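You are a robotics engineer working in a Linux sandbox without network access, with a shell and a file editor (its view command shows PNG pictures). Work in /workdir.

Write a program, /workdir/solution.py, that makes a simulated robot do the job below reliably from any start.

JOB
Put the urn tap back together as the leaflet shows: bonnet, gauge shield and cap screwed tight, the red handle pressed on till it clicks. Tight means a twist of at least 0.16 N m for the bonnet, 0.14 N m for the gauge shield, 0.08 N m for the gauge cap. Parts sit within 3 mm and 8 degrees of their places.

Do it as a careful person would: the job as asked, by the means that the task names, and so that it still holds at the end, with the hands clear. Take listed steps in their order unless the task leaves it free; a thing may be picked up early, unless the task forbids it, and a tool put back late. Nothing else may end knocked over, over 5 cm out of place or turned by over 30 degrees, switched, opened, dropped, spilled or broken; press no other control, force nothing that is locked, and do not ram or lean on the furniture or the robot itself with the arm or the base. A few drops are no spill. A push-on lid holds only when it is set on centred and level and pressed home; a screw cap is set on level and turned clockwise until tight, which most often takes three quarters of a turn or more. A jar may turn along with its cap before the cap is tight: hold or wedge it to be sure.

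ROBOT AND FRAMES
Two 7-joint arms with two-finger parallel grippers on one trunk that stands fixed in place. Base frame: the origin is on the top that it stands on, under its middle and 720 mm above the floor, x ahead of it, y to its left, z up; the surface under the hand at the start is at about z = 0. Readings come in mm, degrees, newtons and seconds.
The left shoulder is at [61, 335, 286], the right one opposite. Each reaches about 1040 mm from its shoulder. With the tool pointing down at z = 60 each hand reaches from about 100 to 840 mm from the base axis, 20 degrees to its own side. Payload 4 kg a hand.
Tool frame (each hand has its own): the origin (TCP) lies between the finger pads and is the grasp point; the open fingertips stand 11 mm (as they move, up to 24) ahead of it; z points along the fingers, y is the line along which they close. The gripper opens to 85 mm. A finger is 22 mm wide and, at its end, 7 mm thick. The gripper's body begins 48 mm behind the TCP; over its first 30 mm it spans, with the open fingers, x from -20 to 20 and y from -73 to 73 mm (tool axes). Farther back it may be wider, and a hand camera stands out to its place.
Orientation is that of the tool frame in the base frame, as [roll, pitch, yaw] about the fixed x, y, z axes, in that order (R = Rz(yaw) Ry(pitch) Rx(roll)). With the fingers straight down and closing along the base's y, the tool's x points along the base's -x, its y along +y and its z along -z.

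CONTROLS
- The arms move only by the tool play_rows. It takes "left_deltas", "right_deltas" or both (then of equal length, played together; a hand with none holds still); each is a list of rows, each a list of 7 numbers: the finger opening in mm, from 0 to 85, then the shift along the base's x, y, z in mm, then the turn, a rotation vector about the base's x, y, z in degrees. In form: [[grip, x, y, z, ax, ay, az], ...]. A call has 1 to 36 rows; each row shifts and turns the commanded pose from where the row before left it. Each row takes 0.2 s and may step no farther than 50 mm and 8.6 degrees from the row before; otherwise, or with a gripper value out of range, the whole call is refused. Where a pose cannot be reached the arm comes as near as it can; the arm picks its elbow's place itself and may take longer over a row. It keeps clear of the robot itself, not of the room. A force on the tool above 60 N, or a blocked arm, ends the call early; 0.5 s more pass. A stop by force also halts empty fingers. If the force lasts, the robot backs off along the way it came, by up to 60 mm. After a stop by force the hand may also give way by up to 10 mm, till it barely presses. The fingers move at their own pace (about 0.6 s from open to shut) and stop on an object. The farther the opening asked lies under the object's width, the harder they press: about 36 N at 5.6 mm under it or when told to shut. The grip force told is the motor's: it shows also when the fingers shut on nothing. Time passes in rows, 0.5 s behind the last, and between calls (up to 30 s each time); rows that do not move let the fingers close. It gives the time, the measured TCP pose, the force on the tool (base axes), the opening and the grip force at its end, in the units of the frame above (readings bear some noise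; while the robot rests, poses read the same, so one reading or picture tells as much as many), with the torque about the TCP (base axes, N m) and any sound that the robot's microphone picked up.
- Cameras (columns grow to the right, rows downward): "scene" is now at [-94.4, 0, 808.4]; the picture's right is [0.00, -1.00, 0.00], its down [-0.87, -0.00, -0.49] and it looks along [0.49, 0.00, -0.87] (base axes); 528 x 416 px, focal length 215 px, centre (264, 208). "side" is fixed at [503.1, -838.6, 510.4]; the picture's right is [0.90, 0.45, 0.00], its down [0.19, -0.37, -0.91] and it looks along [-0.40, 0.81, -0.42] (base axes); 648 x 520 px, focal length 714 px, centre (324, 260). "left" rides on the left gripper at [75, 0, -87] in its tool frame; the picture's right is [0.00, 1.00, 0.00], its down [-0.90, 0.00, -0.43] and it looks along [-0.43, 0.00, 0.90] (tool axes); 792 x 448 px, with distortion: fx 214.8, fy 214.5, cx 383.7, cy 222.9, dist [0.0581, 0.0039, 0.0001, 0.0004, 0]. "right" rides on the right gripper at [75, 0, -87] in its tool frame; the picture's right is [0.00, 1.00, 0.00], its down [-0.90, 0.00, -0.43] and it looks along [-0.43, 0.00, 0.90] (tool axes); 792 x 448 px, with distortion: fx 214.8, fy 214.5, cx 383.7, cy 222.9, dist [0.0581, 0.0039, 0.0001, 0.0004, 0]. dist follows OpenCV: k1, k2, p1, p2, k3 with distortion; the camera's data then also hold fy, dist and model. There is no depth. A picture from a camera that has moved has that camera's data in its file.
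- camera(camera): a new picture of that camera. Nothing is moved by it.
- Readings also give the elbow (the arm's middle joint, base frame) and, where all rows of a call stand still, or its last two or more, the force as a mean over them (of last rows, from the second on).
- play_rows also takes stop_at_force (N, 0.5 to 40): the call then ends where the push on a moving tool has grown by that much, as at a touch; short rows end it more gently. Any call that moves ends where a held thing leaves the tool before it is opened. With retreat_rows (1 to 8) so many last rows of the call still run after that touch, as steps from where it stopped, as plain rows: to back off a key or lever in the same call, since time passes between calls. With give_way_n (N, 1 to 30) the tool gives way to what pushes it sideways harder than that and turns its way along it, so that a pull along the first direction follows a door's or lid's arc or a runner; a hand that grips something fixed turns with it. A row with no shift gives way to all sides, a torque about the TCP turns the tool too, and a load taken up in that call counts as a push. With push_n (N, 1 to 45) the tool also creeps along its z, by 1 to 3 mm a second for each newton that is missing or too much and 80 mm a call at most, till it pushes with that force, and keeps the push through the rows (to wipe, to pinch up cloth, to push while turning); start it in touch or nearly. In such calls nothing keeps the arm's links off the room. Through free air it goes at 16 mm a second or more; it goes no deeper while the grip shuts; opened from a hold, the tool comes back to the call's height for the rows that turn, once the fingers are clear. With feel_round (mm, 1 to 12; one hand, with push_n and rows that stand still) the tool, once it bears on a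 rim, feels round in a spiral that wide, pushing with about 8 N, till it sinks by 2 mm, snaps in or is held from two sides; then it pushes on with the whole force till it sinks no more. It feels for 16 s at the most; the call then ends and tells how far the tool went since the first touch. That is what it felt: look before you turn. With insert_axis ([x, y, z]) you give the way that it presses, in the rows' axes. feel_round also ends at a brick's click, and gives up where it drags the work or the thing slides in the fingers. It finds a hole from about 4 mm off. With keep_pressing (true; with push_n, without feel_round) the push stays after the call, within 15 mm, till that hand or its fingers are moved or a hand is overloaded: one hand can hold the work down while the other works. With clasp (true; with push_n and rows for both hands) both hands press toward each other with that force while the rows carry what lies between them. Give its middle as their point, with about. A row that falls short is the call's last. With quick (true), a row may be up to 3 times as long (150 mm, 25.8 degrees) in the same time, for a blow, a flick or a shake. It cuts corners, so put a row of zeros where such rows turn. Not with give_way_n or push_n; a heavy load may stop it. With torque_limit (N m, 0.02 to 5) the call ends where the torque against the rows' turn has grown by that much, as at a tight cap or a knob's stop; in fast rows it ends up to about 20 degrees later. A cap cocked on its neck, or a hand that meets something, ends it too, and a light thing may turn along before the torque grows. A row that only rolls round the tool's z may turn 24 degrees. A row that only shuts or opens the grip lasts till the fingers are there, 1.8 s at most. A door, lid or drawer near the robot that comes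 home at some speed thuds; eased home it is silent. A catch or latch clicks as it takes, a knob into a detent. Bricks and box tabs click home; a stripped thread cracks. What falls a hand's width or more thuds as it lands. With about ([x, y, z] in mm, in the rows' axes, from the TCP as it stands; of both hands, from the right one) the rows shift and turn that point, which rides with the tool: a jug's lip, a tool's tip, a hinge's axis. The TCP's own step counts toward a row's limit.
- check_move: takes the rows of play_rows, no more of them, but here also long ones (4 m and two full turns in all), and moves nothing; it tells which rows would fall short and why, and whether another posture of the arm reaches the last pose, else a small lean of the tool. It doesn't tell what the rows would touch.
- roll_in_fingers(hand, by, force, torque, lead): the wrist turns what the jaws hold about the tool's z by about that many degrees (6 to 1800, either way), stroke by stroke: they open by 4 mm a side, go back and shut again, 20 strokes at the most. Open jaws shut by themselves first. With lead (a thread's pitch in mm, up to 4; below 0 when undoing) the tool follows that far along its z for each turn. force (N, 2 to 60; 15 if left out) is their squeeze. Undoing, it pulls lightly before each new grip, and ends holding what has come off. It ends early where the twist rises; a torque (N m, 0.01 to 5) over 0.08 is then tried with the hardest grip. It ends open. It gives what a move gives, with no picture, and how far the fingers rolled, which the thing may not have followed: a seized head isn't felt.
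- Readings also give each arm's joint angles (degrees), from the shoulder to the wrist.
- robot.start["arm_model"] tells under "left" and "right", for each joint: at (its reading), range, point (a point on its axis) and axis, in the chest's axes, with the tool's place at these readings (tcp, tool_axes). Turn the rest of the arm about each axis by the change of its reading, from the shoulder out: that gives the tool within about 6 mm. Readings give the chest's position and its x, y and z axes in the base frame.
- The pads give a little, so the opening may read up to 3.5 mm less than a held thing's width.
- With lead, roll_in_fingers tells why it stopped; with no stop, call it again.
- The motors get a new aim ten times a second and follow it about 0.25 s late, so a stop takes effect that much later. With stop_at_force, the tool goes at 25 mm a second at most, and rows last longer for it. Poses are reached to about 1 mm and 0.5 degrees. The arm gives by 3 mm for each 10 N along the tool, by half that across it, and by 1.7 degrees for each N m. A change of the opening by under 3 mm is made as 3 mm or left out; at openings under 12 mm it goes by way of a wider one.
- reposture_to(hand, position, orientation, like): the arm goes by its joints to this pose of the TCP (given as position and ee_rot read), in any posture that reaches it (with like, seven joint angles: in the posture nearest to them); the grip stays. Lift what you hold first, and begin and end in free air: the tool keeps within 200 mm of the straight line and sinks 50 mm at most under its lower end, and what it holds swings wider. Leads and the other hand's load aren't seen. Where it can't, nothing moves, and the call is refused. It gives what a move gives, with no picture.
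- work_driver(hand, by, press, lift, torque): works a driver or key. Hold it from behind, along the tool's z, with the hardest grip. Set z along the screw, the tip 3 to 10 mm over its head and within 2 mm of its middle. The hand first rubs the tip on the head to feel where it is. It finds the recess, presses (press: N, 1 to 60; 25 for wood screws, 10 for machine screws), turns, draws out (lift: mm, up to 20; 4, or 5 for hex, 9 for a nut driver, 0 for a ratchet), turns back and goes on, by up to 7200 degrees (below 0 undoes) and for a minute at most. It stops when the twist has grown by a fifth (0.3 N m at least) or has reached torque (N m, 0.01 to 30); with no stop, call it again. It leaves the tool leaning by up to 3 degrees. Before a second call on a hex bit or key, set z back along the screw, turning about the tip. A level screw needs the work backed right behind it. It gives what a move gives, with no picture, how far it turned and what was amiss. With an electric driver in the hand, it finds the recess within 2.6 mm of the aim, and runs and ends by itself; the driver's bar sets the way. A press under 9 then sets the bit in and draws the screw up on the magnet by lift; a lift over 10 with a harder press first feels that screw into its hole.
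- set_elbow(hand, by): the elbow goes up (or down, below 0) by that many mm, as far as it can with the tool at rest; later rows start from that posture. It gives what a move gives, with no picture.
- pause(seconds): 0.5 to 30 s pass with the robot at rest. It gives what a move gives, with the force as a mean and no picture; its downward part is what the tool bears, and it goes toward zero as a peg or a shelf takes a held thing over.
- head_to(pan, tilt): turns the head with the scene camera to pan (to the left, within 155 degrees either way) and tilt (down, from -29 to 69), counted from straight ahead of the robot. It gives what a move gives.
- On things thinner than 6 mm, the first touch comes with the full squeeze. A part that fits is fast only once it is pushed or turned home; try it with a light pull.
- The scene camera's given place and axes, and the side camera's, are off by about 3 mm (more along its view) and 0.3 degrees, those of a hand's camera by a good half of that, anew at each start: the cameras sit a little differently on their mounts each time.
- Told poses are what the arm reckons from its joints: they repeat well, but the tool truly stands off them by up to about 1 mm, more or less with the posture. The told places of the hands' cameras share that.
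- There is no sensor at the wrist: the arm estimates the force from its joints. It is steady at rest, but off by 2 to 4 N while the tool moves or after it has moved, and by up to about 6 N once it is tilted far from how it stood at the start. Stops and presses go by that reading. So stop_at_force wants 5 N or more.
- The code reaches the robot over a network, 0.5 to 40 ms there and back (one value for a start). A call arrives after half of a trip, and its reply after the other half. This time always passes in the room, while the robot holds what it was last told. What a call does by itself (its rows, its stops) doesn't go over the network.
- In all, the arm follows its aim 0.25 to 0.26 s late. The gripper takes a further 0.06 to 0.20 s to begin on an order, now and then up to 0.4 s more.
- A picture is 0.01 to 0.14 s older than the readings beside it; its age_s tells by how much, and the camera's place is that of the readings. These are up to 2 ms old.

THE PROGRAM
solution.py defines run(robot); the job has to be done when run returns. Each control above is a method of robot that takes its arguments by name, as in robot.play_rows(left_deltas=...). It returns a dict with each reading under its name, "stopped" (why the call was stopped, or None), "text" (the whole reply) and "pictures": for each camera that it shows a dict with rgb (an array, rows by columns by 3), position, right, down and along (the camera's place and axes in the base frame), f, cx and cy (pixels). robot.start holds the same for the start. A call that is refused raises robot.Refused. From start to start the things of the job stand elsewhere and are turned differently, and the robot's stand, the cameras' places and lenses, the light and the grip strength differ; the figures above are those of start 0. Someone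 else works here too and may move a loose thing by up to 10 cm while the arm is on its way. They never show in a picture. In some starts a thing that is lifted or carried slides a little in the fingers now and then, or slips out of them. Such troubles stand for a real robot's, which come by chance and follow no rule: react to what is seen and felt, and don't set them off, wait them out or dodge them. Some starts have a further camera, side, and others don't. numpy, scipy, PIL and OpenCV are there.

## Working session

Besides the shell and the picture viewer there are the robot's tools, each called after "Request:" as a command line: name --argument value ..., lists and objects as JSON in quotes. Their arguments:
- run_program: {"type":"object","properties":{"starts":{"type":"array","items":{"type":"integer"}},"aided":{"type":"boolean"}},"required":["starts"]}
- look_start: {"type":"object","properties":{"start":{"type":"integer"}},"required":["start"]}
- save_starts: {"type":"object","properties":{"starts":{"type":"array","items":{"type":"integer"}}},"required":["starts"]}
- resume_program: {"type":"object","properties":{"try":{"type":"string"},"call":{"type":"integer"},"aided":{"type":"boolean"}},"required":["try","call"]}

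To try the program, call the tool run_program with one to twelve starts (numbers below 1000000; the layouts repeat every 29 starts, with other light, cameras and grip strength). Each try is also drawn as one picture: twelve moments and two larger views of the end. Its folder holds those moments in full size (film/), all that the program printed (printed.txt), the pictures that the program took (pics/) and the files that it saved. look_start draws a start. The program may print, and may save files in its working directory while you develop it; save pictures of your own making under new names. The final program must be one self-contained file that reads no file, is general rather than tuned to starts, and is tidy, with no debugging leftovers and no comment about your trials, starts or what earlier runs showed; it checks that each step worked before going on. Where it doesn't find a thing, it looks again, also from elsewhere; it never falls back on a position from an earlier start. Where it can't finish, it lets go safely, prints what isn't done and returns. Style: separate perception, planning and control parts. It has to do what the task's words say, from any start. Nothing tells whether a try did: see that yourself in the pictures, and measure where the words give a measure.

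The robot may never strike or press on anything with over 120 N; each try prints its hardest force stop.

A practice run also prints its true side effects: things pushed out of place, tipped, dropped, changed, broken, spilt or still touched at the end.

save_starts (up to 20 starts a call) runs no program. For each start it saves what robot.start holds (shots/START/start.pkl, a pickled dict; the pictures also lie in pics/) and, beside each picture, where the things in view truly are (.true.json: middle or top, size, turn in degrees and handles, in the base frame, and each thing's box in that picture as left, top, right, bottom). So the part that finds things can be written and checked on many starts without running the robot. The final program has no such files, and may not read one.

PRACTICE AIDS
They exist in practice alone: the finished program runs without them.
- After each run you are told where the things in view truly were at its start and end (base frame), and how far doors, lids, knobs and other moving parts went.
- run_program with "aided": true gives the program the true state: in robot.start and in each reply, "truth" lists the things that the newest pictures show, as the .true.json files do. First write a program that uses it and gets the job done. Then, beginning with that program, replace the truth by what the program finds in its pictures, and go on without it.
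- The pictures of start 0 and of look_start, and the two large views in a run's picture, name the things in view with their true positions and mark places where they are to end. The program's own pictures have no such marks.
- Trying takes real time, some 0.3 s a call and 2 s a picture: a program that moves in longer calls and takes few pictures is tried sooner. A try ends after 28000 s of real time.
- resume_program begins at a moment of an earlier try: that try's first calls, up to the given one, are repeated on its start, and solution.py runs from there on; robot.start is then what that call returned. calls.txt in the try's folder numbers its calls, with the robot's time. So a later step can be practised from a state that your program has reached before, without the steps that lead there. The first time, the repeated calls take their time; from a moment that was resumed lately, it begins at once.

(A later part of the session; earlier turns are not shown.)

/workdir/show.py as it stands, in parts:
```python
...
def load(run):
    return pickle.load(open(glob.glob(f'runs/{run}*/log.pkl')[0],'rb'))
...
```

Request:
run_program --starts '[95,96,98,99,100,101,102,103,104,105,106,107]'

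```text
start 95: the program ran to its end; ended at 1188 s after 640 calls; force stops 0; side effects: none; picture: runs/068_start95/film.png
truly, at the start (base frame, mm): seat cup middle [362.0, -236.0, 11.0], turned 43.0 degrees; valve stem middle [83.0, 130.0, 26.0], turned 34.0 degrees; valve spring middle [175.0, 0.0, 8.0], turned 9.0 degrees; gauge seal middle [258.0, -68.0, 4.0], turned 37.0 degrees; sight tube middle [290.0, 200.0, 54.0], turned -111.0 degrees; bonnet middle [152.0, 246.0, 21.0], turned 136.0 degrees; tap handle middle [121.0, 83.0, 9.0], turned -94.0 degrees; gauge shield middle [265.0, 358.0, 14.0], turned -165.0 degrees; gauge cap middle [267.0, -149.0, 8.0], turned -145.0 degrees; leaflet middle [489.0, 47.0, 133.0], turned -91.0 degrees; draining block middle [299.0, 224.0, 9.0], turned -111.0 degrees; wash jet middle [303.0, -304.0, 17.0], turned -91.0 degrees; spacer bush middle [371.0, -297.0, 8.0], turned -91.0 degrees; wash jet middle [258.0, -303.0, 17.0], turned -91.0 degrees; wash jet middle [213.0, -303.0, 17.0], turned -91.0 degrees; wash jet middle [302.0, -348.0, 17.0], turned -91.0 degrees
truly, at the end (base frame, mm): seat cup middle [266.0, 95.0, 69.0], turned 27.0 degrees; valve stem middle [266.0, 95.0, 92.0], turned 4.0 degrees; valve spring middle [265.0, 95.0, 92.0], turned -3.0 degrees; gauge seal middle [265.0, 26.0, 70.0], turned 96.0 degrees; sight tube middle [265.0, 27.0, 124.0], turned -127.0 degrees; bonnet middle [266.0, 95.0, 85.0], turned 75.0 degrees; tap handle middle [266.0, 95.0, 132.0], turned 89.0 degrees; gauge shield middle [265.0, 27.0, 130.0], turned 141.0 degrees; gauge cap middle [265.0, 27.0, 180.0], turned -130.0 degrees; folded blue t-shirt middle [195.0, 648.0, 31.0], turned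 -89.0 degrees; wash arm middle [315.0, -601.0, 13.0], turned -91.0 degrees; folded blue t-shirt middle [196.0, 640.0, 10.0], turned -92.0 degrees; rinse arm middle [387.0, -602.0, 10.0], turned -91.0 degrees; leaflet middle [541.0, -604.0, 133.0], turned -91.0 degrees; clean-out stopper middle [296.0, -898.0, 17.0], turned -91.0 degrees; nozzle block middle [251.0, -875.0, 8.0], turned -91.0 degrees

start 96: the program ran to its end; ended at 1265 s after 702 calls; force stops 0; side effects: none; picture: runs/068_start96/film.png
truly, at the start (base frame, mm): seat cup middle [36.0, -74.0, 11.0], turned -20.0 degrees; valve stem middle [345.0, 351.0, 26.0], turned -81.0 degrees; valve spring middle [124.0, -24.0, 8.0], turned -24.0 degrees; gauge seal middle [154.0, -163.0, 4.0], turned 172.0 degrees; sight tube middle [236.0, 254.0, 54.0], turned -101.0 degrees; bonnet middle [68.0, 83.0, 21.0], turned 2.0 degrees; tap handle middle [252.0, 424.0, 9.0], turned 62.0 degrees; gauge shield middle [136.0, 202.0, 14.0], turned 81.0 degrees; gauge cap middle [72.0, -200.0, 8.0], turned -164.0 degrees; leaflet middle [453.0, 82.0, 133.0], turned -91.0 degrees; folded blue t-shirt middle [160.0, 684.0, 31.0], turned -89.0 degrees; folded blue t-shirt middle [161.0, 675.0, 10.0], turned -92.0 degrees
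truly, at the end (base frame, mm): seat cup middle [230.0, 131.0, 69.0], turned 13.0 degrees; valve spring middle [230.0, 130.0, 92.0], turned -5.0 degrees; gauge seal middle [230.0, 62.0, 70.0], turned -158.0 degrees; bonnet middle [230.0, 130.0, 85.0], turned 48.0 degrees; tap handle middle [230.0, 130.0, 132.0], turned -91.0 degrees; gauge shield middle [229.0, 62.0, 130.0], turned 72.0 degrees; gauge cap middle [229.0, 62.0, 180.0], turned 167.0 degrees; folded blue t-shirt middle [160.0, 684.0, 31.0], turned -89.0 degrees; leaflet middle [506.0, -568.0, 133.0], turned -91.0 degrees; wash arm middle [280.0, -566.0, 13.0], turned -91.0 degrees; rinse arm middle [352.0, -566.0, 10.0], turned -91.0 degrees; folded blue t-shirt middle [161.0, 675.0, 10.0], turned -92.0 degrees; clean-out stopper middle [260.0, -862.0, 17.0], turned -91.0 degrees; nozzle block middle [216.0, -840.0, 8.0], turned -91.0 degrees

start 98: the program ran to its end; ended at 1347 s after 736 calls; force stops 0; side effects: none; picture: runs/068_start98/film.png
truly, at the start (base frame, mm): seat cup middle [97.0, 53.0, 11.0], turned -41.0 degrees; valve stem middle [61.0, 158.0, 26.0], turned -12.0 degrees; valve spring middle [91.0, -112.0, 8.0], turned 96.0 degrees; gauge seal middle [283.0, -262.0, 4.0], turned -175.0 degrees; sight tube middle [263.0, 167.0, 54.0], turned -103.0 degrees; bonnet middle [166.0, 139.0, 21.0], turned -40.0 degrees; tap handle middle [340.0, 274.0, 9.0], turned 117.0 degrees; gauge shield middle [194.0, 323.0, 14.0], turned -137.0 degrees; gauge cap middle [254.0, -174.0, 8.0], turned -128.0 degrees; leaflet middle [446.0, 1.0, 133.0], turned -93.0 degrees; draining block middle [269.0, 191.0, 9.0], turned -103.0 degrees; spacer bush middle [336.0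, -332.0, 8.0], turned -91.0 degrees; wash jet middle [267.0, -339.0, 17.0], turned -91.0 degrees; wash jet middle [222.0, -339.0, 17.0], turned -91.0 degrees
truly, at the end (base frame, mm): seat cup middle [230.0, 60.0, 69.0], turned -2.0 degrees; valve stem middle [230.0, 59.0, 92.0], turned -42.0 degrees; valve spring middle [229.0, 59.0, 92.0], turned 127.0 degrees; gauge seal middle [230.0, -8.0, 70.0], turned -116.0 degrees; sight tube middle [230.0, -8.0, 124.0], turned -119.0 degrees; bonnet middle [230.0, 59.0, 85.0], turned -56.0 degrees; tap handle middle [230.0, 59.0, 132.0], turned -92.0 degrees; gauge shield middle [229.0, -9.0, 130.0], turned -24.0 degrees; gauge cap middle [229.0, -9.0, 180.0], turned -129.0 degrees; leaflet middle [506.0, -639.0, 133.0], turned -91.0 degrees; wash arm middle [280.0, -636.0, 13.0], turned -91.0 degrees; rinse arm middle [352.0, -637.0, 10.0], turned -91.0 degrees; folded blue t-shirt middle [160.0, 613.0, 31.0], turned -89.0 degrees; folded blue t-shirt middle [161.0, 604.0, 10.0], turned -92.0 degrees; clean-out stopper middle [260.0, -933.0, 17.0], turned -91.0 degrees; nozzle block middle [216.0, -911.0, 8.0], turned -91.0 degrees
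seat cup: the fingers did not close on it

start 99: the program ran to its end; ended at 1165 s after 650 calls; force stops 0; side effects: none; picture: runs/068_start99/film.png
truly, at the start (base frame, mm): seat cup middle [138.0, -130.0, 11.0], turned -77.0 degrees; valve stem middle [356.0, 450.0, 26.0], turned -38.0 degrees; valve spring middle [287.0, -160.0, 8.0], turned 149.0 degrees; gauge seal middle [218.0, 185.0, 4.0], turned -39.0 degrees; sight tube middle [250.0, 269.0, 54.0], turned -75.0 degrees; bonnet middle [109.0, 4.0, 21.0], turned -168.0 degrees; tap handle middle [160.0, 375.0, 9.0], turned 63.0 degrees; gauge shield middle [380.0, 340.0, 14.0], turned -60.0 degrees; gauge cap middle [315.0, -198.0, 8.0], turned 146.0 degrees; leaflet middle [477.0, 22.0, 133.0], turned -89.0 degrees; draining block middle [243.0, 293.0, 9.0], turned -75.0 degrees; wash jet middle [303.0, -304.0, 17.0], turned -91.0 degrees; spacer bush middle [371.0, -297.0, 8.0], turned -91.0 degrees; wash jet middle [258.0, -303.0, 17.0], turned -91.0 degrees; wash jet middle [213.0, -303.0, 17.0], turned -91.0 degrees; wash jet middle [302.0, -348.0, 17.0], turned -91.0 degrees
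truly, at the end (base frame, mm): seat cup middle [265.0, 95.0, 69.0], turned -49.0 degrees; valve stem middle [265.0, 95.0, 92.0], turned -98.0 degrees; valve spring middle [266.0, 94.0, 92.0], turned 163.0 degrees; gauge seal middle [264.0, 26.0, 70.0], turned -110.0 degrees; sight tube middle [265.0, 26.0, 124.0], turned -90.0 degrees; bonnet middle [266.0, 95.0, 85.0], turned -137.0 degrees; tap handle middle [265.0, 95.0, 132.0], turned -90.0 degrees; gauge shield middle [265.0, 27.0, 130.0], turned 20.0 degrees; gauge cap middle [265.0, 27.0, 180.0], turned 117.0 degrees; folded blue t-shirt middle [195.0, 648.0, 31.0], turned -89.0 degrees; wash arm middle [315.0, -601.0, 13.0], turned -91.0 degrees; folded blue t-shirt middle [196.0, 640.0, 10.0], turned -92.0 degrees; rinse arm middle [387.0, -602.0, 10.0], turned -91.0 degrees; leaflet middle [541.0, -604.0, 133.0], turned -91.0 degrees; nozzle block middle [251.0, -875.0, 8.0], turned -91.0 degrees; clean-out stopper middle [296.0, -898.0, 17.0], turned -91.0 degrees

start 100: the program ran to its end; ended at 1258 s after 693 calls; force stops 0; side effects: none; picture: runs/068_start100/film.png
truly, at the start (base frame, mm): seat cup middle [186.0, 52.0, 11.0], turned 18.0 degrees; valve stem middle [165.0, 129.0, 26.0], turned 152.0 degrees; valve spring middle [25.0, -151.0, 8.0], turned -156.0 degrees; sight tube middle [268.0, 138.0, 54.0], turned -123.0 degrees; bonnet middle [116.0, -1.0, 21.0], turned -62.0 degrees; tap handle middle [100.0, -85.0, 9.0], turned 87.0 degrees; gauge shield middle [153.0, 237.0, 14.0], turned -72.0 degrees; gauge cap middle [206.0, -258.0, 8.0], turned -126.0 degrees; leaflet middle [453.0, -59.0, 133.0], turned -91.0 degrees; spacer bush middle [336.0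, -403.0, 8.0], turned -91.0 degrees; wash jet middle [268.0, -410.0, 17.0], turned -91.0 degrees; thrust washer middle [335.0, -468.0, 3.0], turned -91.0 degrees; wash jet middle [267.0, -454.0, 17.0], turned -91.0 degrees; wash jet middle [223.0, -409.0, 17.0], turned -91.0 degrees; wash jet middle [222.0, -453.0, 17.0], turned -91.0 degrees; jet block middle [222.0, -431.0, 8.0], turned -91.0 degrees
truly, at the end (base frame, mm): seat cup middle [230.0, -11.0, 69.0], turned -14.0 degrees; valve stem middle [230.0, -11.0, 92.0], turned 152.0 degrees; valve spring middle [231.0, -12.0, 92.0], turned -108.0 degrees; sight tube middle [230.0, -80.0, 124.0], turned -124.0 degrees; bonnet middle [230.0, -11.0, 85.0], turned -48.0 degrees; tap handle middle [230.0, -11.0, 132.0], turned 89.0 degrees; gauge shield middle [229.0, -79.0, 130.0], turned -57.0 degrees; gauge cap middle [229.0, -79.0, 180.0], turned -109.0 degrees; leaflet middle [506.0, -710.0, 133.0], turned -91.0 degrees; wash arm middle [280.0, -707.0, 13.0], turned -91.0 degrees; rinse arm middle [352.0, -708.0, 10.0], turned -91.0 degrees; folded blue t-shirt middle [160.0, 542.0, 31.0], turned -89.0 degrees; folded blue t-shirt middle [161.0, 534.0, 10.0], turned -92.0 degrees; wash jet middle [267.0, -454.0, 17.0], turned -91.0 degrees; thrust washer middle [335.0, -468.0, 3.0], turned -91.0 degrees; wash jet middle [222.0, -453.0, 17.0], turned -91.0 degrees

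start 101: the program ran to its end; ended at 1211 s after 654 calls; force stops 0; side effects: none; picture: runs/068_start101/film.png
truly, at the start (base frame, mm): seat cup middle [182.0, -235.0, 11.0], turned 41.0 degrees; valve stem middle [437.0, 236.0, 26.0], turned 137.0 degrees; valve spring middle [213.0, -293.0, 8.0], turned 91.0 degrees; gauge seal middle [288.0, -327.0, 4.0], turned 72.0 degrees; sight tube middle [290.0, 125.0, 54.0], turned -79.0 degrees; bonnet middle [246.0, 276.0, 21.0], turned -94.0 degrees; tap handle middle [111.0, -56.0, 9.0], turned 151.0 degrees; gauge shield middle [97.0, 89.0, 14.0], turned -171.0 degrees; gauge cap middle [144.0, -289.0, 8.0], turned -53.0 degrees; leaflet middle [445.0, -82.0, 133.0], turned -97.0 degrees; spacer bush middle [336.0, -403.0, 8.0], turned -91.0 degrees; thrust washer middle [335.0, -468.0, 3.0], turned -91.0 degrees; wash jet middle [267.0, -454.0, 17.0], turned -91.0 degrees; wash jet middle [268.0, -410.0, 17.0], turned -91.0 degrees; leaflet middle [506.0, -710.0, 133.0], turned -91.0 degrees; wash jet middle [222.0, -453.0, 17.0], turned -91.0 degrees
truly, at the end (base frame, mm): seat cup middle [230.0, -12.0, 69.0], turned 71.0 degrees; valve stem middle [230.0, -12.0, 92.0], turned 91.0 degrees; valve spring middle [230.0, -11.0, 92.0], turned 121.0 degrees; gauge seal middle [230.0, -79.0, 70.0], turned 124.0 degrees; sight tube middle [230.0, -80.0, 124.0], turned -78.0 degrees; bonnet middle [230.0, -11.0, 85.0], turned -124.0 degrees; tap handle middle [230.0, -12.0, 132.0], turned 90.0 degrees; gauge shield middle [229.0, -79.0, 130.0], turned 28.0 degrees; gauge cap middle [229.0, -79.0, 180.0], turned 51.0 degrees; leaflet middle [506.0, -710.0, 133.0], turned -91.0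 degrees; wash arm middle [280.0, -707.0, 13.0], turned -91.0 degrees; rinse arm middle [352.0, -708.0, 10.0], turned -91.0 degrees; folded blue t-shirt middle [160.0, 542.0, 31.0], turned -89.0 degrees; folded blue t-shirt middle [161.0, 534.0, 10.0], turned -92.0 degrees; wash jet middle [267.0, -454.0, 17.0], turned -91.0 degrees; thrust washer middle [335.0, -468.0, 3.0], turned -91.0 degrees

start 102: the program ran to its end; ended at 1245 s after 707 calls; force stops 0; side effects: none; picture: runs/068_start102/film.png
truly, at the start (base frame, mm): seat cup middle [82.0, -66.0, 11.0], turned -154.0 degrees; valve stem middle [411.0, 224.0, 26.0], turned -114.0 degrees; valve spring middle [147.0, -206.0, 8.0], turned 5.0 degrees; gauge seal middle [147.0, -10.0, 4.0], turned 52.0 degrees; sight tube middle [230.0, 105.0, 54.0], turned -97.0 degrees; bonnet middle [165.0, 184.0, 21.0], turned -55.0 degrees; tap handle middle [287.0, 306.0, 9.0], turned -109.0 degrees; gauge shield middle [127.0, 97.0, 14.0], turned -44.0 degrees; gauge cap middle [228.0, -280.0, 8.0], turned -8.0 degrees; leaflet middle [451.0, -80.0, 133.0], turned -95.0 degrees; spacer bush middle [336.0, -403.0, 8.0], turned -91.0 degrees; wash jet middle [268.0, -410.0, 17.0], turned -91.0 degrees; thrust washer middle [335.0, -468.0, 3.0], turned -91.0 degrees; wash jet middle [267.0, -454.0, 17.0], turned -91.0 degrees; wash jet middle [223.0, -409.0, 17.0], turned -91.0 degrees; jet block middle [222.0, -431.0, 8.0], turned -91.0 degrees
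truly, at the end (base frame, mm): seat cup middle [230.0, -11.0, 69.0], turned -125.0 degrees; valve stem middle [230.0, -11.0, 92.0], turned -146.0 degrees; valve spring middle [231.0, -10.0, 92.0], turned -13.0 degrees; gauge seal middle [229.0, -79.0, 70.0], turned 66.0 degrees; sight tube middle [229.0, -79.0, 124.0], turned -112.0 degrees; bonnet middle [230.0, -11.0, 85.0], turned -129.0 degrees; tap handle middle [230.0, -11.0, 132.0], turned 89.0 degrees; gauge shield middle [229.0, -79.0, 130.0], turned 109.0 degrees; gauge cap middle [229.0, -79.0, 180.0], turned -6.0 degrees; leaflet middle [506.0, -710.0, 133.0], turned -91.0 degrees; wash arm middle [280.0, -707.0, 13.0], turned -91.0 degrees; rinse arm middle [352.0, -708.0, 10.0], turned -91.0 degrees; folded blue t-shirt middle [160.0, 542.0, 31.0], turned -89.0 degrees; folded blue t-shirt middle [161.0, 534.0, 10.0], turned -92.0 degrees; thrust washer middle [335.0, -468.0, 3.0], turned -91.0 degrees; wash jet middle [222.0, -453.0, 17.0], turned -91.0 degrees
valve stem: it has slid in the fingers

start 103: the program ran to its end; ended at 1373 s after 795 calls; force stops 0; side effects: none; picture: runs/068_start103/film.png
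truly, at the start (base frame, mm): seat cup middle [183.0, -184.0, 11.0], turned 89.0 degrees; valve stem middle [125.0, 64.0, 26.0], turned -142.0 degrees; valve spring middle [153.0, -124.0, 8.0], turned -86.0 degrees; gauge seal middle [246.0, 130.0, 4.0], turned 135.0 degrees; sight tube middle [316.0, 149.0, 54.0], turned -79.0 degrees; bonnet middle [368.0, 301.0, 21.0], turned 81.0 degrees; tap handle middle [190.0, 293.0, 9.0], turned 72.0 degrees; gauge shield middle [104.0, 175.0, 14.0], turned -144.0 degrees; gauge cap middle [157.0, -254.0, 8.0], turned -60.0 degrees; leaflet middle [489.0, -26.0, 133.0], turned -90.0 degrees; draining block middle [311.0, 173.0, 9.0], turned -79.0 degrees; spacer bush middle [371.0, -367.0, 8.0], turned -91.0 degrees; wash jet middle [303.0, -375.0, 17.0], turned -91.0 degrees; wash jet middle [258.0, -374.0, 17.0], turned -91.0 degrees; wash jet middle [302.0, -419.0, 17.0], turned -91.0 degrees; thrust washer middle [370.0, -432.0, 3.0], turned -91.0 degrees
truly, at the end (base frame, mm): seat cup middle [266.0, 24.0, 69.0], turned 117.0 degrees; valve stem middle [265.0, 24.0, 92.0], turned -160.0 degrees; valve spring middle [266.0, 24.0, 92.0], turned -73.0 degrees; gauge seal middle [265.0, -45.0, 70.0], turned 150.0 degrees; sight tube middle [264.0, -44.0, 124.0], turned -60.0 degrees; bonnet middle [266.0, 24.0, 85.0], turned 21.0 degrees; tap handle middle [265.0, 24.0, 132.0], turned -91.0 degrees; gauge shield middle [265.0, -44.0, 130.0], turned 11.0 degrees; gauge cap middle [265.0, -44.0, 180.0], turned 16.0 degrees; wash arm middle [315.0, -672.0, 13.0], turned -91.0 degrees; folded blue t-shirt middle [195.0, 578.0, 31.0], turned -89.0 degrees; rinse arm middle [387.0, -673.0, 10.0], turned -91.0 degrees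; leaflet middle [541.0, -674.0, 133.0], turned -91.0 degrees; folded blue t-shirt middle [196.0, 569.0, 10.0], turned -92.0 degrees; wash jet middle [302.0, -419.0, 17.0], turned -91.0 degrees; wash jet middle [257.0, -418.0, 17.0], turned -91.0 degrees
sight tube: it has slipped out of the fingers
sight tube: the fingers met something on their way to it

start 104: the program ran to its end; ended at 1278 s after 720 calls; force stops 0; side effects: none; picture: runs/068_start104/film.png
truly, at the start (base frame, mm): seat cup middle [164.0, -121.0, 11.0], turned 14.0 degrees; valve stem middle [185.0, 280.0, 26.0], turned 79.0 degrees; valve spring middle [185.0, 19.0, 8.0], turned 138.0 degrees; gauge seal middle [158.0, -9.0, 4.0], turned -3.0 degrees; sight tube middle [321.0, 188.0, 54.0], turned -70.0 degrees; bonnet middle [91.0, -50.0, 21.0], turned 54.0 degrees; tap handle middle [250.0, 139.0, 9.0], turned -43.0 degrees; gauge shield middle [96.0, 154.0, 14.0], turned -84.0 degrees; gauge cap middle [163.0, -217.0, 8.0], turned -1.0 degrees; leaflet middle [490.0, -25.0, 133.0], turned -91.0 degrees; draining block middle [313.0, 211.0, 9.0], turned -70.0 degrees; spacer bush middle [371.0, -367.0, 8.0], turned -91.0 degrees; wash jet middle [303.0, -375.0, 17.0], turned -91.0 degrees; wash jet middle [258.0, -374.0, 17.0], turned -91.0 degrees; wash jet middle [302.0, -419.0, 17.0], turned -91.0 degrees; thrust washer middle [370.0, -432.0, 3.0], turned -91.0 degrees
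truly, at the end (base frame, mm): seat cup middle [265.0, 23.0, 69.0], turned 59.0 degrees; valve stem middle [265.0, 24.0, 92.0], turned 67.0 degrees; valve spring middle [266.0, 24.0, 92.0], turned 157.0 degrees; gauge seal middle [265.0, -44.0, 70.0], turned 33.0 degrees; sight tube middle [264.0, -44.0, 124.0], turned -71.0 degrees; bonnet middle [266.0, 24.0, 85.0], turned 40.0 degrees; tap handle middle [265.0, 24.0, 132.0], turned -90.0 degrees; gauge shield middle [265.0, -44.0, 130.0], turned 50.0 degrees; gauge cap middle [265.0, -44.0, 180.0], turned -4.0 degrees; wash arm middle [315.0, -672.0, 13.0], turned -91.0 degrees; folded blue t-shirt middle [195.0, 578.0, 31.0], turned -89.0 degrees; rinse arm middle [387.0, -673.0, 10.0], turned -91.0 degrees; leaflet middle [541.0, -674.0, 133.0], turned -91.0 degrees; folded blue t-shirt middle [196.0, 569.0, 10.0], turned -92.0 degrees; wash jet middle [302.0, -419.0, 17.0], turned -91.0 degrees; wash jet middle [257.0, -418.0, 17.0], turned -91.0 degrees
tap handle: it has slid in the fingers

start 105: the program ran to its end; ended at 1264 s after 694 calls; force stops 0; side effects: none; picture: runs/068_start105/film.png
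truly, at the start (base frame, mm): seat cup middle [222.0, -151.0, 11.0], turned -53.0 degrees; valve stem middle [350.0, 339.0, 26.0], turned 122.0 degrees; valve spring middle [135.0, -169.0, 8.0], turned 122.0 degrees; gauge seal middle [188.0, -196.0, 4.0], turned -52.0 degrees; sight tube middle [299.0, 203.0, 54.0], turned -89.0 degrees; bonnet middle [173.0, 102.0, 21.0], turned 49.0 degrees; tap handle middle [218.0, 152.0, 9.0], turned -102.0 degrees; gauge shield middle [211.0, 320.0, 14.0], turned -36.0 degrees; gauge cap middle [292.0, -239.0, 8.0], turned 96.0 degrees; leaflet middle [453.0, 12.0, 133.0], turned -91.0 degrees; spacer bush middle [336.0, -332.0, 8.0], turned -91.0 degrees; thrust washer middle [335.0, -397.0, 3.0], turned -91.0 degrees; wash jet middle [267.0, -339.0, 17.0], turned -91.0 degrees; wash jet middle [267.0, -383.0, 17.0], turned -91.0 degrees; draining block middle [298.0, 228.0, 9.0], turned -89.0 degrees; wash jet middle [222.0, -339.0, 17.0], turned -91.0 degrees
truly, at the end (base frame, mm): seat cup middle [230.0, 59.0, 69.0], turned -24.0 degrees; valve stem middle [230.0, 59.0, 92.0], turned 33.0 degrees; valve spring middle [230.0, 60.0, 92.0], turned 123.0 degrees; gauge seal middle [229.0, -8.0, 70.0], turned -31.0 degrees; sight tube middle [229.0, -9.0, 124.0], turned -90.0 degrees; bonnet middle [230.0, 59.0, 85.0], turned 102.0 degrees; tap handle middle [230.0, 59.0, 132.0], turned -91.0 degrees; gauge shield middle [229.0, -9.0, 130.0], turned 158.0 degrees; gauge cap middle [229.0, -9.0, 180.0], turned 138.0 degrees; leaflet middle [506.0, -639.0, 133.0], turned -91.0 degrees; wash arm middle [280.0, -636.0, 13.0], turned -91.0 degrees; rinse arm middle [352.0, -637.0, 10.0], turned -91.0 degrees; folded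 blue t-shirt middle [160.0, 613.0, 31.0], turned -89.0 degrees; folded blue t-shirt middle [161.0, 604.0, 10.0], turned -92.0 degrees; clean-out stopper middle [260.0, -933.0, 17.0], turned -91.0 degrees; nozzle block middle [216.0, -911.0, 8.0], turned -91.0 degrees
tap handle: it has slipped out of the fingers

start 106: the program ran to its end; ended at 1166 s after 603 calls; force stops 0; side effects: none; picture: runs/068_start106/film.png
truly, at the start (base frame, mm): seat cup middle [308.0, -330.0, 11.0], turned -153.0 degrees; valve stem middle [182.0, 215.0, 26.0], turned 91.0 degrees; valve spring middle [77.0, -143.0, 8.0], turned -152.0 degrees; gauge seal middle [105.0, -83.0, 4.0], turned 121.0 degrees; sight tube middle [292.0, 118.0, 54.0], turned -91.0 degrees; bonnet middle [105.0, 201.0, 21.0], turned -174.0 degrees; tap handle middle [288.0, 259.0, 9.0], turned -58.0 degrees; gauge shield middle [124.0, 2.0, 14.0], turned 43.0 degrees; gauge cap middle [182.0, -180.0, 8.0], turned 78.0 degrees; leaflet middle [451.0, -65.0, 133.0], turned -93.0 degrees; spacer bush middle [336.0, -403.0, 8.0], turned -91.0 degrees; thrust washer middle [335.0, -468.0, 3.0], turned -91.0 degrees; wash jet middle [268.0, -410.0, 17.0], turned -91.0 degrees; wash jet middle [267.0, -454.0, 17.0], turned -91.0 degrees; wash jet middle [223.0, -409.0, 17.0], turned -91.0 degrees; wash jet middle [222.0, -453.0, 17.0], turned -91.0 degrees
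truly, at the end (base frame, mm): seat cup middle [230.0, -12.0, 69.0], turned -138.0 degrees; valve stem middle [230.0, -12.0, 92.0], turned 61.0 degrees; valve spring middle [231.0, -11.0, 92.0], turned -121.0 degrees; gauge seal middle [229.0, -79.0, 70.0], turned -174.0 degrees; sight tube middle [229.0, -79.0, 124.0], turned -91.0 degrees; bonnet middle [230.0, -11.0, 85.0], turned -167.0 degrees; tap handle middle [230.0, -12.0, 132.0], turned 89.0 degrees; gauge shield middle [229.0, -79.0, 130.0], turned -167.0 degrees; gauge cap middle [229.0, -79.0, 180.0], turned 123.0 degrees; leaflet middle [506.0, -710.0, 133.0], turned -91.0 degrees; wash arm middle [280.0, -707.0, 13.0], turned -91.0 degrees; rinse arm middle [352.0, -708.0, 10.0], turned -91.0 degrees; folded blue t-shirt middle [160.0, 542.0, 31.0], turned -89.0 degrees; folded blue t-shirt middle [161.0, 534.0, 10.0], turned -92.0 degrees; wash jet middle [267.0, -454.0, 17.0], turned -91.0 degrees; thrust washer middle [335.0, -468.0, 3.0], turned -91.0 degrees

start 107: the program ran to its end; ended at 1157 s after 645 calls; force stops 0; side effects: none; picture: runs/068_start107/film.png
truly, at the start (base frame, mm): seat cup middle [172.0, -94.0, 11.0], turned -126.0 degrees; valve stem middle [191.0, 313.0, 26.0], turned -45.0 degrees; valve spring middle [181.0, -186.0, 8.0], turned -108.0 degrees; gauge seal middle [118.0, -61.0, 4.0], turned -25.0 degrees; sight tube middle [267.0, 113.0, 54.0], turned -107.0 degrees; bonnet middle [395.0, 291.0, 21.0], turned -23.0 degrees; tap handle middle [346.0, 202.0, 9.0], turned 96.0 degrees; gauge shield middle [126.0, 180.0, 14.0], turned 159.0 degrees; gauge cap middle [103.0, -127.0, 8.0], turned 14.0 degrees; leaflet middle [480.0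, -44.0, 133.0], turned -90.0 degrees; draining block middle [274.0, 137.0, 9.0], turned -107.0 degrees; spacer bush middle [371.0, -367.0, 8.0], turned -91.0 degrees; wash jet middle [303.0, -375.0, 17.0], turned -91.0 degrees; wash jet middle [258.0, -374.0, 17.0], turned -91.0 degrees; wash jet middle [302.0, -419.0, 17.0], turned -91.0 degrees; wash jet middle [257.0, -418.0, 17.0], turned -91.0 degrees
truly, at the end (base frame, mm): seat cup middle [265.0, 24.0, 69.0], turned -158.0 degrees; valve stem middle [265.0, 23.0, 92.0], turned -59.0 degrees; valve spring middle [266.0, 23.0, 92.0], turned -96.0 degrees; gauge seal middle [264.0, -44.0, 70.0], turned 26.0 degrees; sight tube middle [265.0, -44.0, 124.0], turned -107.0 degrees; bonnet middle [266.0, 24.0, 85.0], turned -69.0 degrees; tap handle middle [265.0, 23.0, 132.0], turned -91.0 degrees; gauge shield middle [265.0, -44.0, 130.0], turned 174.0 degrees; gauge cap middle [265.0, -44.0, 180.0], turned 28.0 degrees; wash arm middle [315.0, -672.0, 13.0], turned -91.0 degrees; folded blue t-shirt middle [195.0, 578.0, 31.0], turned -89.0 degrees; rinse arm middle [387.0, -673.0, 10.0], turned -91.0 degrees; leaflet middle [541.0, -674.0, 133.0], turned -91.0 degrees; folded blue t-shirt middle [196.0, 569.0, 10.0], turned -92.0 degrees; wash jet middle [302.0, -419.0, 17.0], turned -91.0 degrees; wash jet middle [257.0, -418.0, 17.0], turned -91.0 degrees
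```

```bash
cd /workdir; cp -r src src_bak_068; cp solution.py solution_068.py; grep -nE "camera|roll" runs/068_start96/calls.txt | cut -c1-70 | awk '{printf "%s ", $0; if (NR%3==0) print ""}' | cut -c1-220 | head -70; ls runs/068_start96/pics | grep png | sort -n | tr '\n' ' '
```

```text
10:10 17.7 s camera 13:13 20.6 s camera 16:16 23.6 s camera 
19:19 25.7 s camera 26:26 35.4 s camera 29:29 38.3 s camera 
32:32 41.3 s camera 35:35 43.4 s camera 44:44 85.8 s camera 
46:46 87.8 s camera 53:53 97.0 s camera 58:58 101.4 s camera 
67:67 111.2 s camera 69:69 113.5 s camera 80:80 129.0 s camera 
82:82 130.9 s camera 100:100 145.5 s camera 106:106 150.1 s camera 
108:108 152.0 s camera 114:114 162.8 s camera 116:116 165.0 s camera 
127:127 180.2 s camera 129:129 182.3 s camera 140:140 191.9 s camera 
146:146 196.9 s camera 148:148 198.8 s camera 158:158 227.0 s camera 
161:161 231.4 s camera 163:163 233.9 s camera 170:170 243.8 s camera 
175:175 247.8 s camera 188:188 276.6 s camera 190:190 279.2 s camera 
201:201 294.0 s camera 203:203 296.0 s camera 235:235 322.1 s camera 
241:241 326.9 s camera 243:243 328.8 s camera 253:253 354.8 s camera 
255:255 356.8 s camera 262:262 366.1 s camera 267:267 372.1 s camera 
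280:280 401.0 s camera 282:282 403.6 s camera 293:293 418.7 s camera 
295:295 420.8 s camera 307:307 432.6 s camera 308:308 440.2 s roll_in_fingers 
310:310 453.6 s roll_in_fingers 312:312 465.4 s roll_in_fingers 314:314 476.9 s roll_in_fingers 
316:316 488.4 s roll_in_fingers 318:318 500.0 s roll_in_fingers 320:320 511.6 s roll_in_fingers 
322:322 523.1 s roll_in_fingers 324:324 534.8 s roll_in_fingers 326:326 553.7 s roll_in_fingers 
328:328 568.6 s roll_in_fingers 335:335 574.4 s camera 337:337 576.3 s camera 
343:343 587.2 s camera 345:345 589.2 s camera 352:352 598.6 s camera 
357:357 606.5 s camera 367:367 620.0 s camera 369:369 622.1 s camera 
380:380 637.0 s camera 382:382 640.1 s camera 393:393 650.4 s camera 
405:405 664.2 s camera 407:407 666.1 s camera 413:413 675.2 s camera 
415:415 677.2 s camera 426:426 692.2 s camera 428:428 694.4 s camera 
459:459 717.8 s camera 465:465 722.9 s camera 467:467 725.0 s camera 
478:478 750.7 s camera 480:480 752.8 s camera 491:491 769.3 s camera 
493:493 771.6 s camera 504:504 781.4 s camera 510:510 786.2 s camera 
512:512 788.1 s camera 521:521 813.3 s camera 523:523 815.2 s camera 
530:530 824.3 s camera 535:535 834.1 s camera 544:544 856.6 s camera 
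546:546 858.4 s camera 553:553 867.5 s camera 558:558 874.6 s camera 
567:567 885.8 s camera 569:569 888.8 s camera 580:580 904.2 s camera 
582:582 906.8 s camera 594:594 922.6 s camera 595:595 930.9 s roll_in_fingers 
597:597 944.3 s roll_in_fingers 599:599 955.9 s roll_in_fingers 601:601 967.4 s roll_in_fingers 
603:603 978.9 s roll_in_fingers 605:605 990.4 s roll_in_fingers 607:607 1002.0 s roll_in_fingers 
609:609 1013.2 s roll_in_fingers 611:611 1024.7 s roll_in_fingers 613:613 1042.4 s roll_in_fingers 
615:615 1056.7 s roll_in_fingers 621:621 1061.8 s camera 623:623 1063.7 s camera 
628:628 1072.1 s camera 630:630 1074.3 s camera 641:641 1091.8 s camera 
643:643 1093.8 s camera 667:667 1112.7 s camera 668:668 1120.4 s roll_in_fingers 
670:670 1133.5 s roll_in_fingers 672:672 1145.1 s roll_in_fingers 674:674 1156.6 s roll_in_fingers 
676:676 1168.1 s roll_in_fingers 678:678 1179.7 s roll_in_fingers 680:680 1191.2 s roll_in_fingers 
682:682 1202.7 s roll_in_fingers 684:684 1214.3 s roll_in_fingers 686:686 1233.1 s roll_in_fingers 
688:688 1248.8 s roll_in_fingers 695:695 1253.8 s camera 697:697 1255.7 s camera 
000_left.png 000_right.png 000_scene.png 000_side.png 013_left.png 016_left.png 020_left.png 023_left.png 031_right.png 034_right.png 038_right.png 041_right.png 053_left.png 056_left.png 064_left.png 070_left.png 081_left.png 083_left.png 096_left.png 098_left.png 118_left.png 125_left.png 127_left.png 134_left.png 136_left.png 149_left.png 151_left.png 163_left.png 169_left.png 172_left.png 184_right.png 187_right.png 189_right.png 197_right.png 202_right.png 218_left.png 220_left.png 232_left.png 234_left.png 267_left.png 274_left.png 276_left.png 287_right.png 289_right.png 296_right.png 302_right.png 316_left.png 318_left.png 330_left.png 332_left.png 344_left.png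 377_left.png 379_left.png 386_left.png 388_left.png 395_left.png 400_left.png 411_left.png 413_left.png 424_left.png 426_left.png 438_left.png 450_left.png 452_left.png 458_left.png 460_left.png 472_left.png 474_left.png 505_left.png 512_left.png 514_left.png 525_right.png 527_right.png 539_right.png 541_right.png 552_right.png 558_right.png 560_right.png 570_left.png 572_left.png 579_left.png 584_left.png 594_left.png 596_left.png 603_left.png 608_left.png 617_left.png 619_left.png 631_left.png 633_left.png 645_left.png 675_left.png 677_left.png 682_left.png 684_left.png 695_left.png 697_left.png 722_left.png 752_left.png 754_left.png 
```

View /workdir/runs/068_start96/film.png

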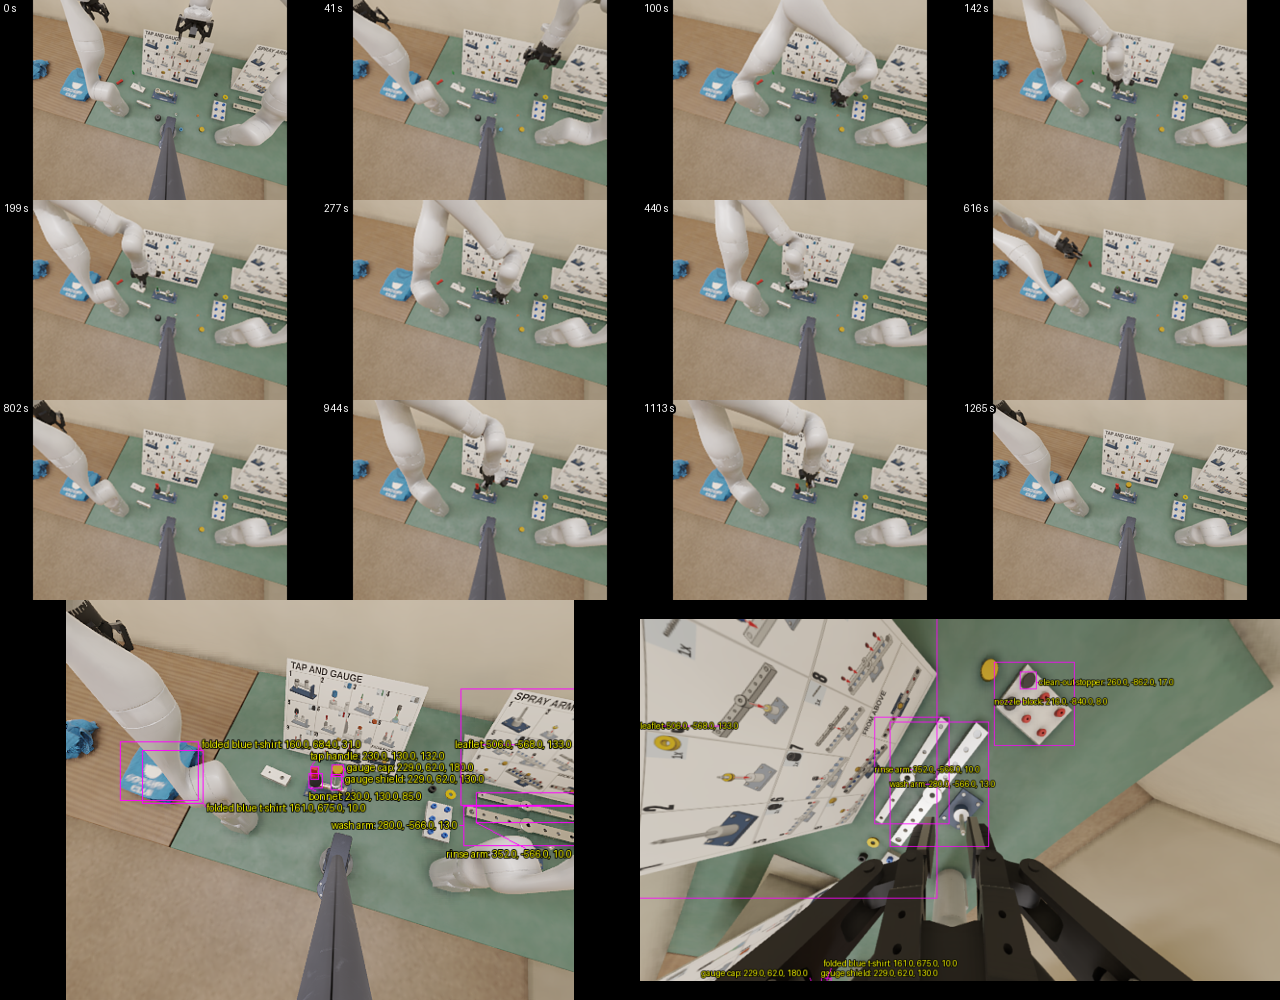

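```bash
cd /workdir; cat runs/068_start96/pics/675_left.json | head -c 600; echo; cat > chk.py <<'EOF'
import sys,json,glob,os,cv2,numpy as np
def crop(f,P,half=45,k=4):
    j=json.load(open(f[:-4]+'.json')); im=cv2.imread(f)
    d=np.array(P)-np.array(j['position']); c=np.array([d@np.array(j[a]) for a in('right','down','along')])
    u=c[:2]/c[2]; r2=u@u; u=u*(1+0.058*r2)*j.get('f',j.get('fx'))+[j['cx'],j['cy']]
    M=np.array([[k,0,(half-u[0])*k],[0,k,(half-u[1])*k]],float)
    o=cv2.warpAffine(im,M,(2*half*k,2*half*k),flags=cv2.INTER_CUBIC)
    cv2.putText(o,f.split('/')[1][4:]+' '+os.path.basename(f)[:-4],(4,16),0,.5,(0,255,255),1)
    return o,np.linalg.norm(d)
if __name__=='__main__':
    r='runs/068_start96/pics/'
    a=[crop(r+'377_left.png',[230,130,110])[0],crop(r+'558_right.png',[230,62,140])[0],crop(r+'675_left.png',[230,62,165])[0],crop(r+'754_left.png',[230,62,150])[0]]
    b=[]
    fs=sorted(glob.glob('runs/068_start100/pics/*_[lr]*t.png'),key=lambda f:int(os.path.basename(f).split('_')[0]))
    for f in fs:
        o,d=crop(f,[229,-79,80],30,6)
        print(os.path.basename(f),round(d),end='; ')
    cv2.imwrite('v/c96.png',np.hstack(a))
EOF
python3 chk.py
```

```text
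{"position": [303.5, 62.9, 388.5], "right": [-0.0049, -1.0, 0.0026], "down": [-0.9012, 0.0056, 0.4334], "along": [-0.4334, -0.0003, -0.9012], "f": 214.8, "cx": 383.7, "cy": 222.9, "fy": 214.5, "dist": [0.0581, 0.0039, 0.0001, 0.0004, 0], "model": "radial", "age_s": 0.047}
000_left.png 440; 000_right.png 434; 012_left.png 888; 015_left.png 582; 019_left.png 415; 022_left.png 342; 030_right.png 747; 033_right.png 467; 037_right.png 360; 040_right.png 308; 051_right.png 193; 054_right.png 228; 068_right.png 161; 071_right.png 200; 083_right.png 172; 090_right.png 200; 092_right.png 160; 099_right.png 250; 102_right.png 294; 114_right.png 182; 117_right.png 218; 129_right.png 188; 134_right.png 218; 136_right.png 183; 149_left.png 240; 151_left.png 277; 157_left.png 235; 159_left.png 277; 171_left.png 192; 174_left.png 184; 185_left.png 124; 192_left.png 185; 194_left.png 193; 205_right.png 177; 207_right.png 144; 214_right.png 146; 220_right.png 268; 229_right.png 212; 231_right.png 266; 243_right.png 197; 246_right.png 230; 280_right.png 174; 314_right.png 229; 316_right.png 196; 326_left.png 213; 328_left.png 194; 335_left.png 196; 340_left.png 242; 356_right.png 90; 358_right.png 78; 365_right.png 79; 370_right.png 269; 381_right.png 253; 383_right.png 311; 394_right.png 208; 396_right.png 242; 408_right.png 213; 422_right.png 243; 424_right.png 208; 436_left.png 141; 438_left.png 130; 450_left.png 182; 452_left.png 170; 483_left.png 145; 489_left.png 183; 492_left.png 170; 516_left.png 141; 522_left.png 170; 524_left.png 183; 534_right.png 278; 536_right.png 331; 547_right.png 225; 549_right.png 236; 561_right.png 196; 566_right.png 237; 568_right.png 225; 574_right.png 263; 577_right.png 261; 579_right.png 274; 586_right.png 276; 592_right.png 160; 601_right.png 297; 603_right.png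 346; 614_right.png 309; 616_right.png 317; 643_right.png 208; 673_right.png 318; 675_right.png 309; 684_left.png 203; 686_left.png 261; 697_left.png 240; 699_left.png 251; 710_left.png 222; 740_left.png 250; 742_left.png 239; 
```

View /workdir/v/c96.png

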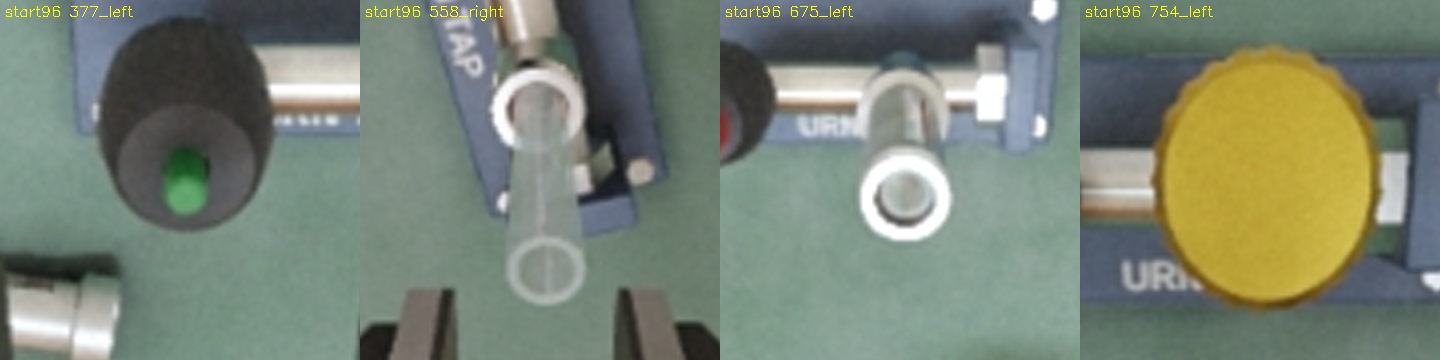

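```bash
cd /workdir; python3 - <<'EOF'
from chk import *
r='runs/068_start100/pics/'
cv2.imwrite('v/c100.png',np.hstack([crop(r+n+'_left.png',[229,-79,80],30,6)[0] for n in('483','489','492','522')]))
EOF
```

```text
(no output)
```

View /workdir/v/c100.png

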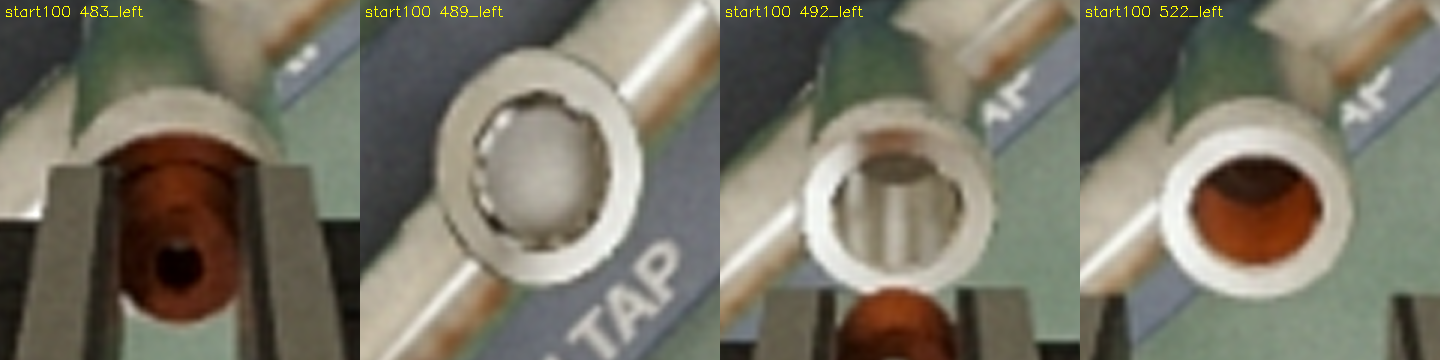

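```bash
cd /workdir; python3 - <<'EOF'
from chk import *
r='runs/068_start100/pics/'
cv2.imwrite('v/c100b.png',np.hstack([crop(r+n+'.png',[229,-79,80],30,6)[0] for n in('524_left','547_right','566_right')]))
EOF
for s in 98 102 103 104 105; do echo == $s; cat runs/068_start$s/printed.txt; done
```

```text
== 98
seat cup: the fingers did not close on it
== 102
valve stem: it has slid in the fingers
== 103
sight tube: it has slipped out of the fingers
sight tube: the fingers met something on their way to it
== 104
tap handle: it has slid in the fingers
== 105
tap handle: it has slipped out of the fingers
```

View /workdir/v/c100b.png

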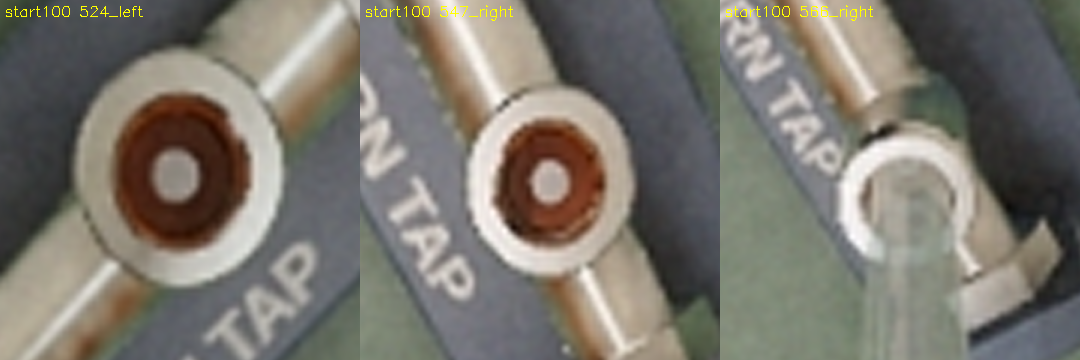

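```bash
cd /workdir; grep -niE "\b(trial|runs|start [0-9]|earlier|debug|todo|hack|practice|aided)\b" solution.py; python3 - <<'EOF'
import ast,re
src=open('solution.py').read(); t=ast.parse(src)
names=[]
for n in ast.walk(t):
    if isinstance(n,(ast.FunctionDef,ast.ClassDef)): names.append(n.name)
for n in t.body:
    if isinstance(n,ast.Assign):
        names+=[x.id for tg in n.targets for x in ast.walk(tg) if isinstance(x,ast.Name)]
    if isinstance(n,(ast.Import,ast.ImportFrom)): names+=[a.asname or a.name for a in n.names]
print('unused:',[n for n in set(names) if len(re.findall(r'\b'+re.escape(n)+r'\b',src))<2 and not n.startswith('__')])
EOF
```

```text
unused: []
```

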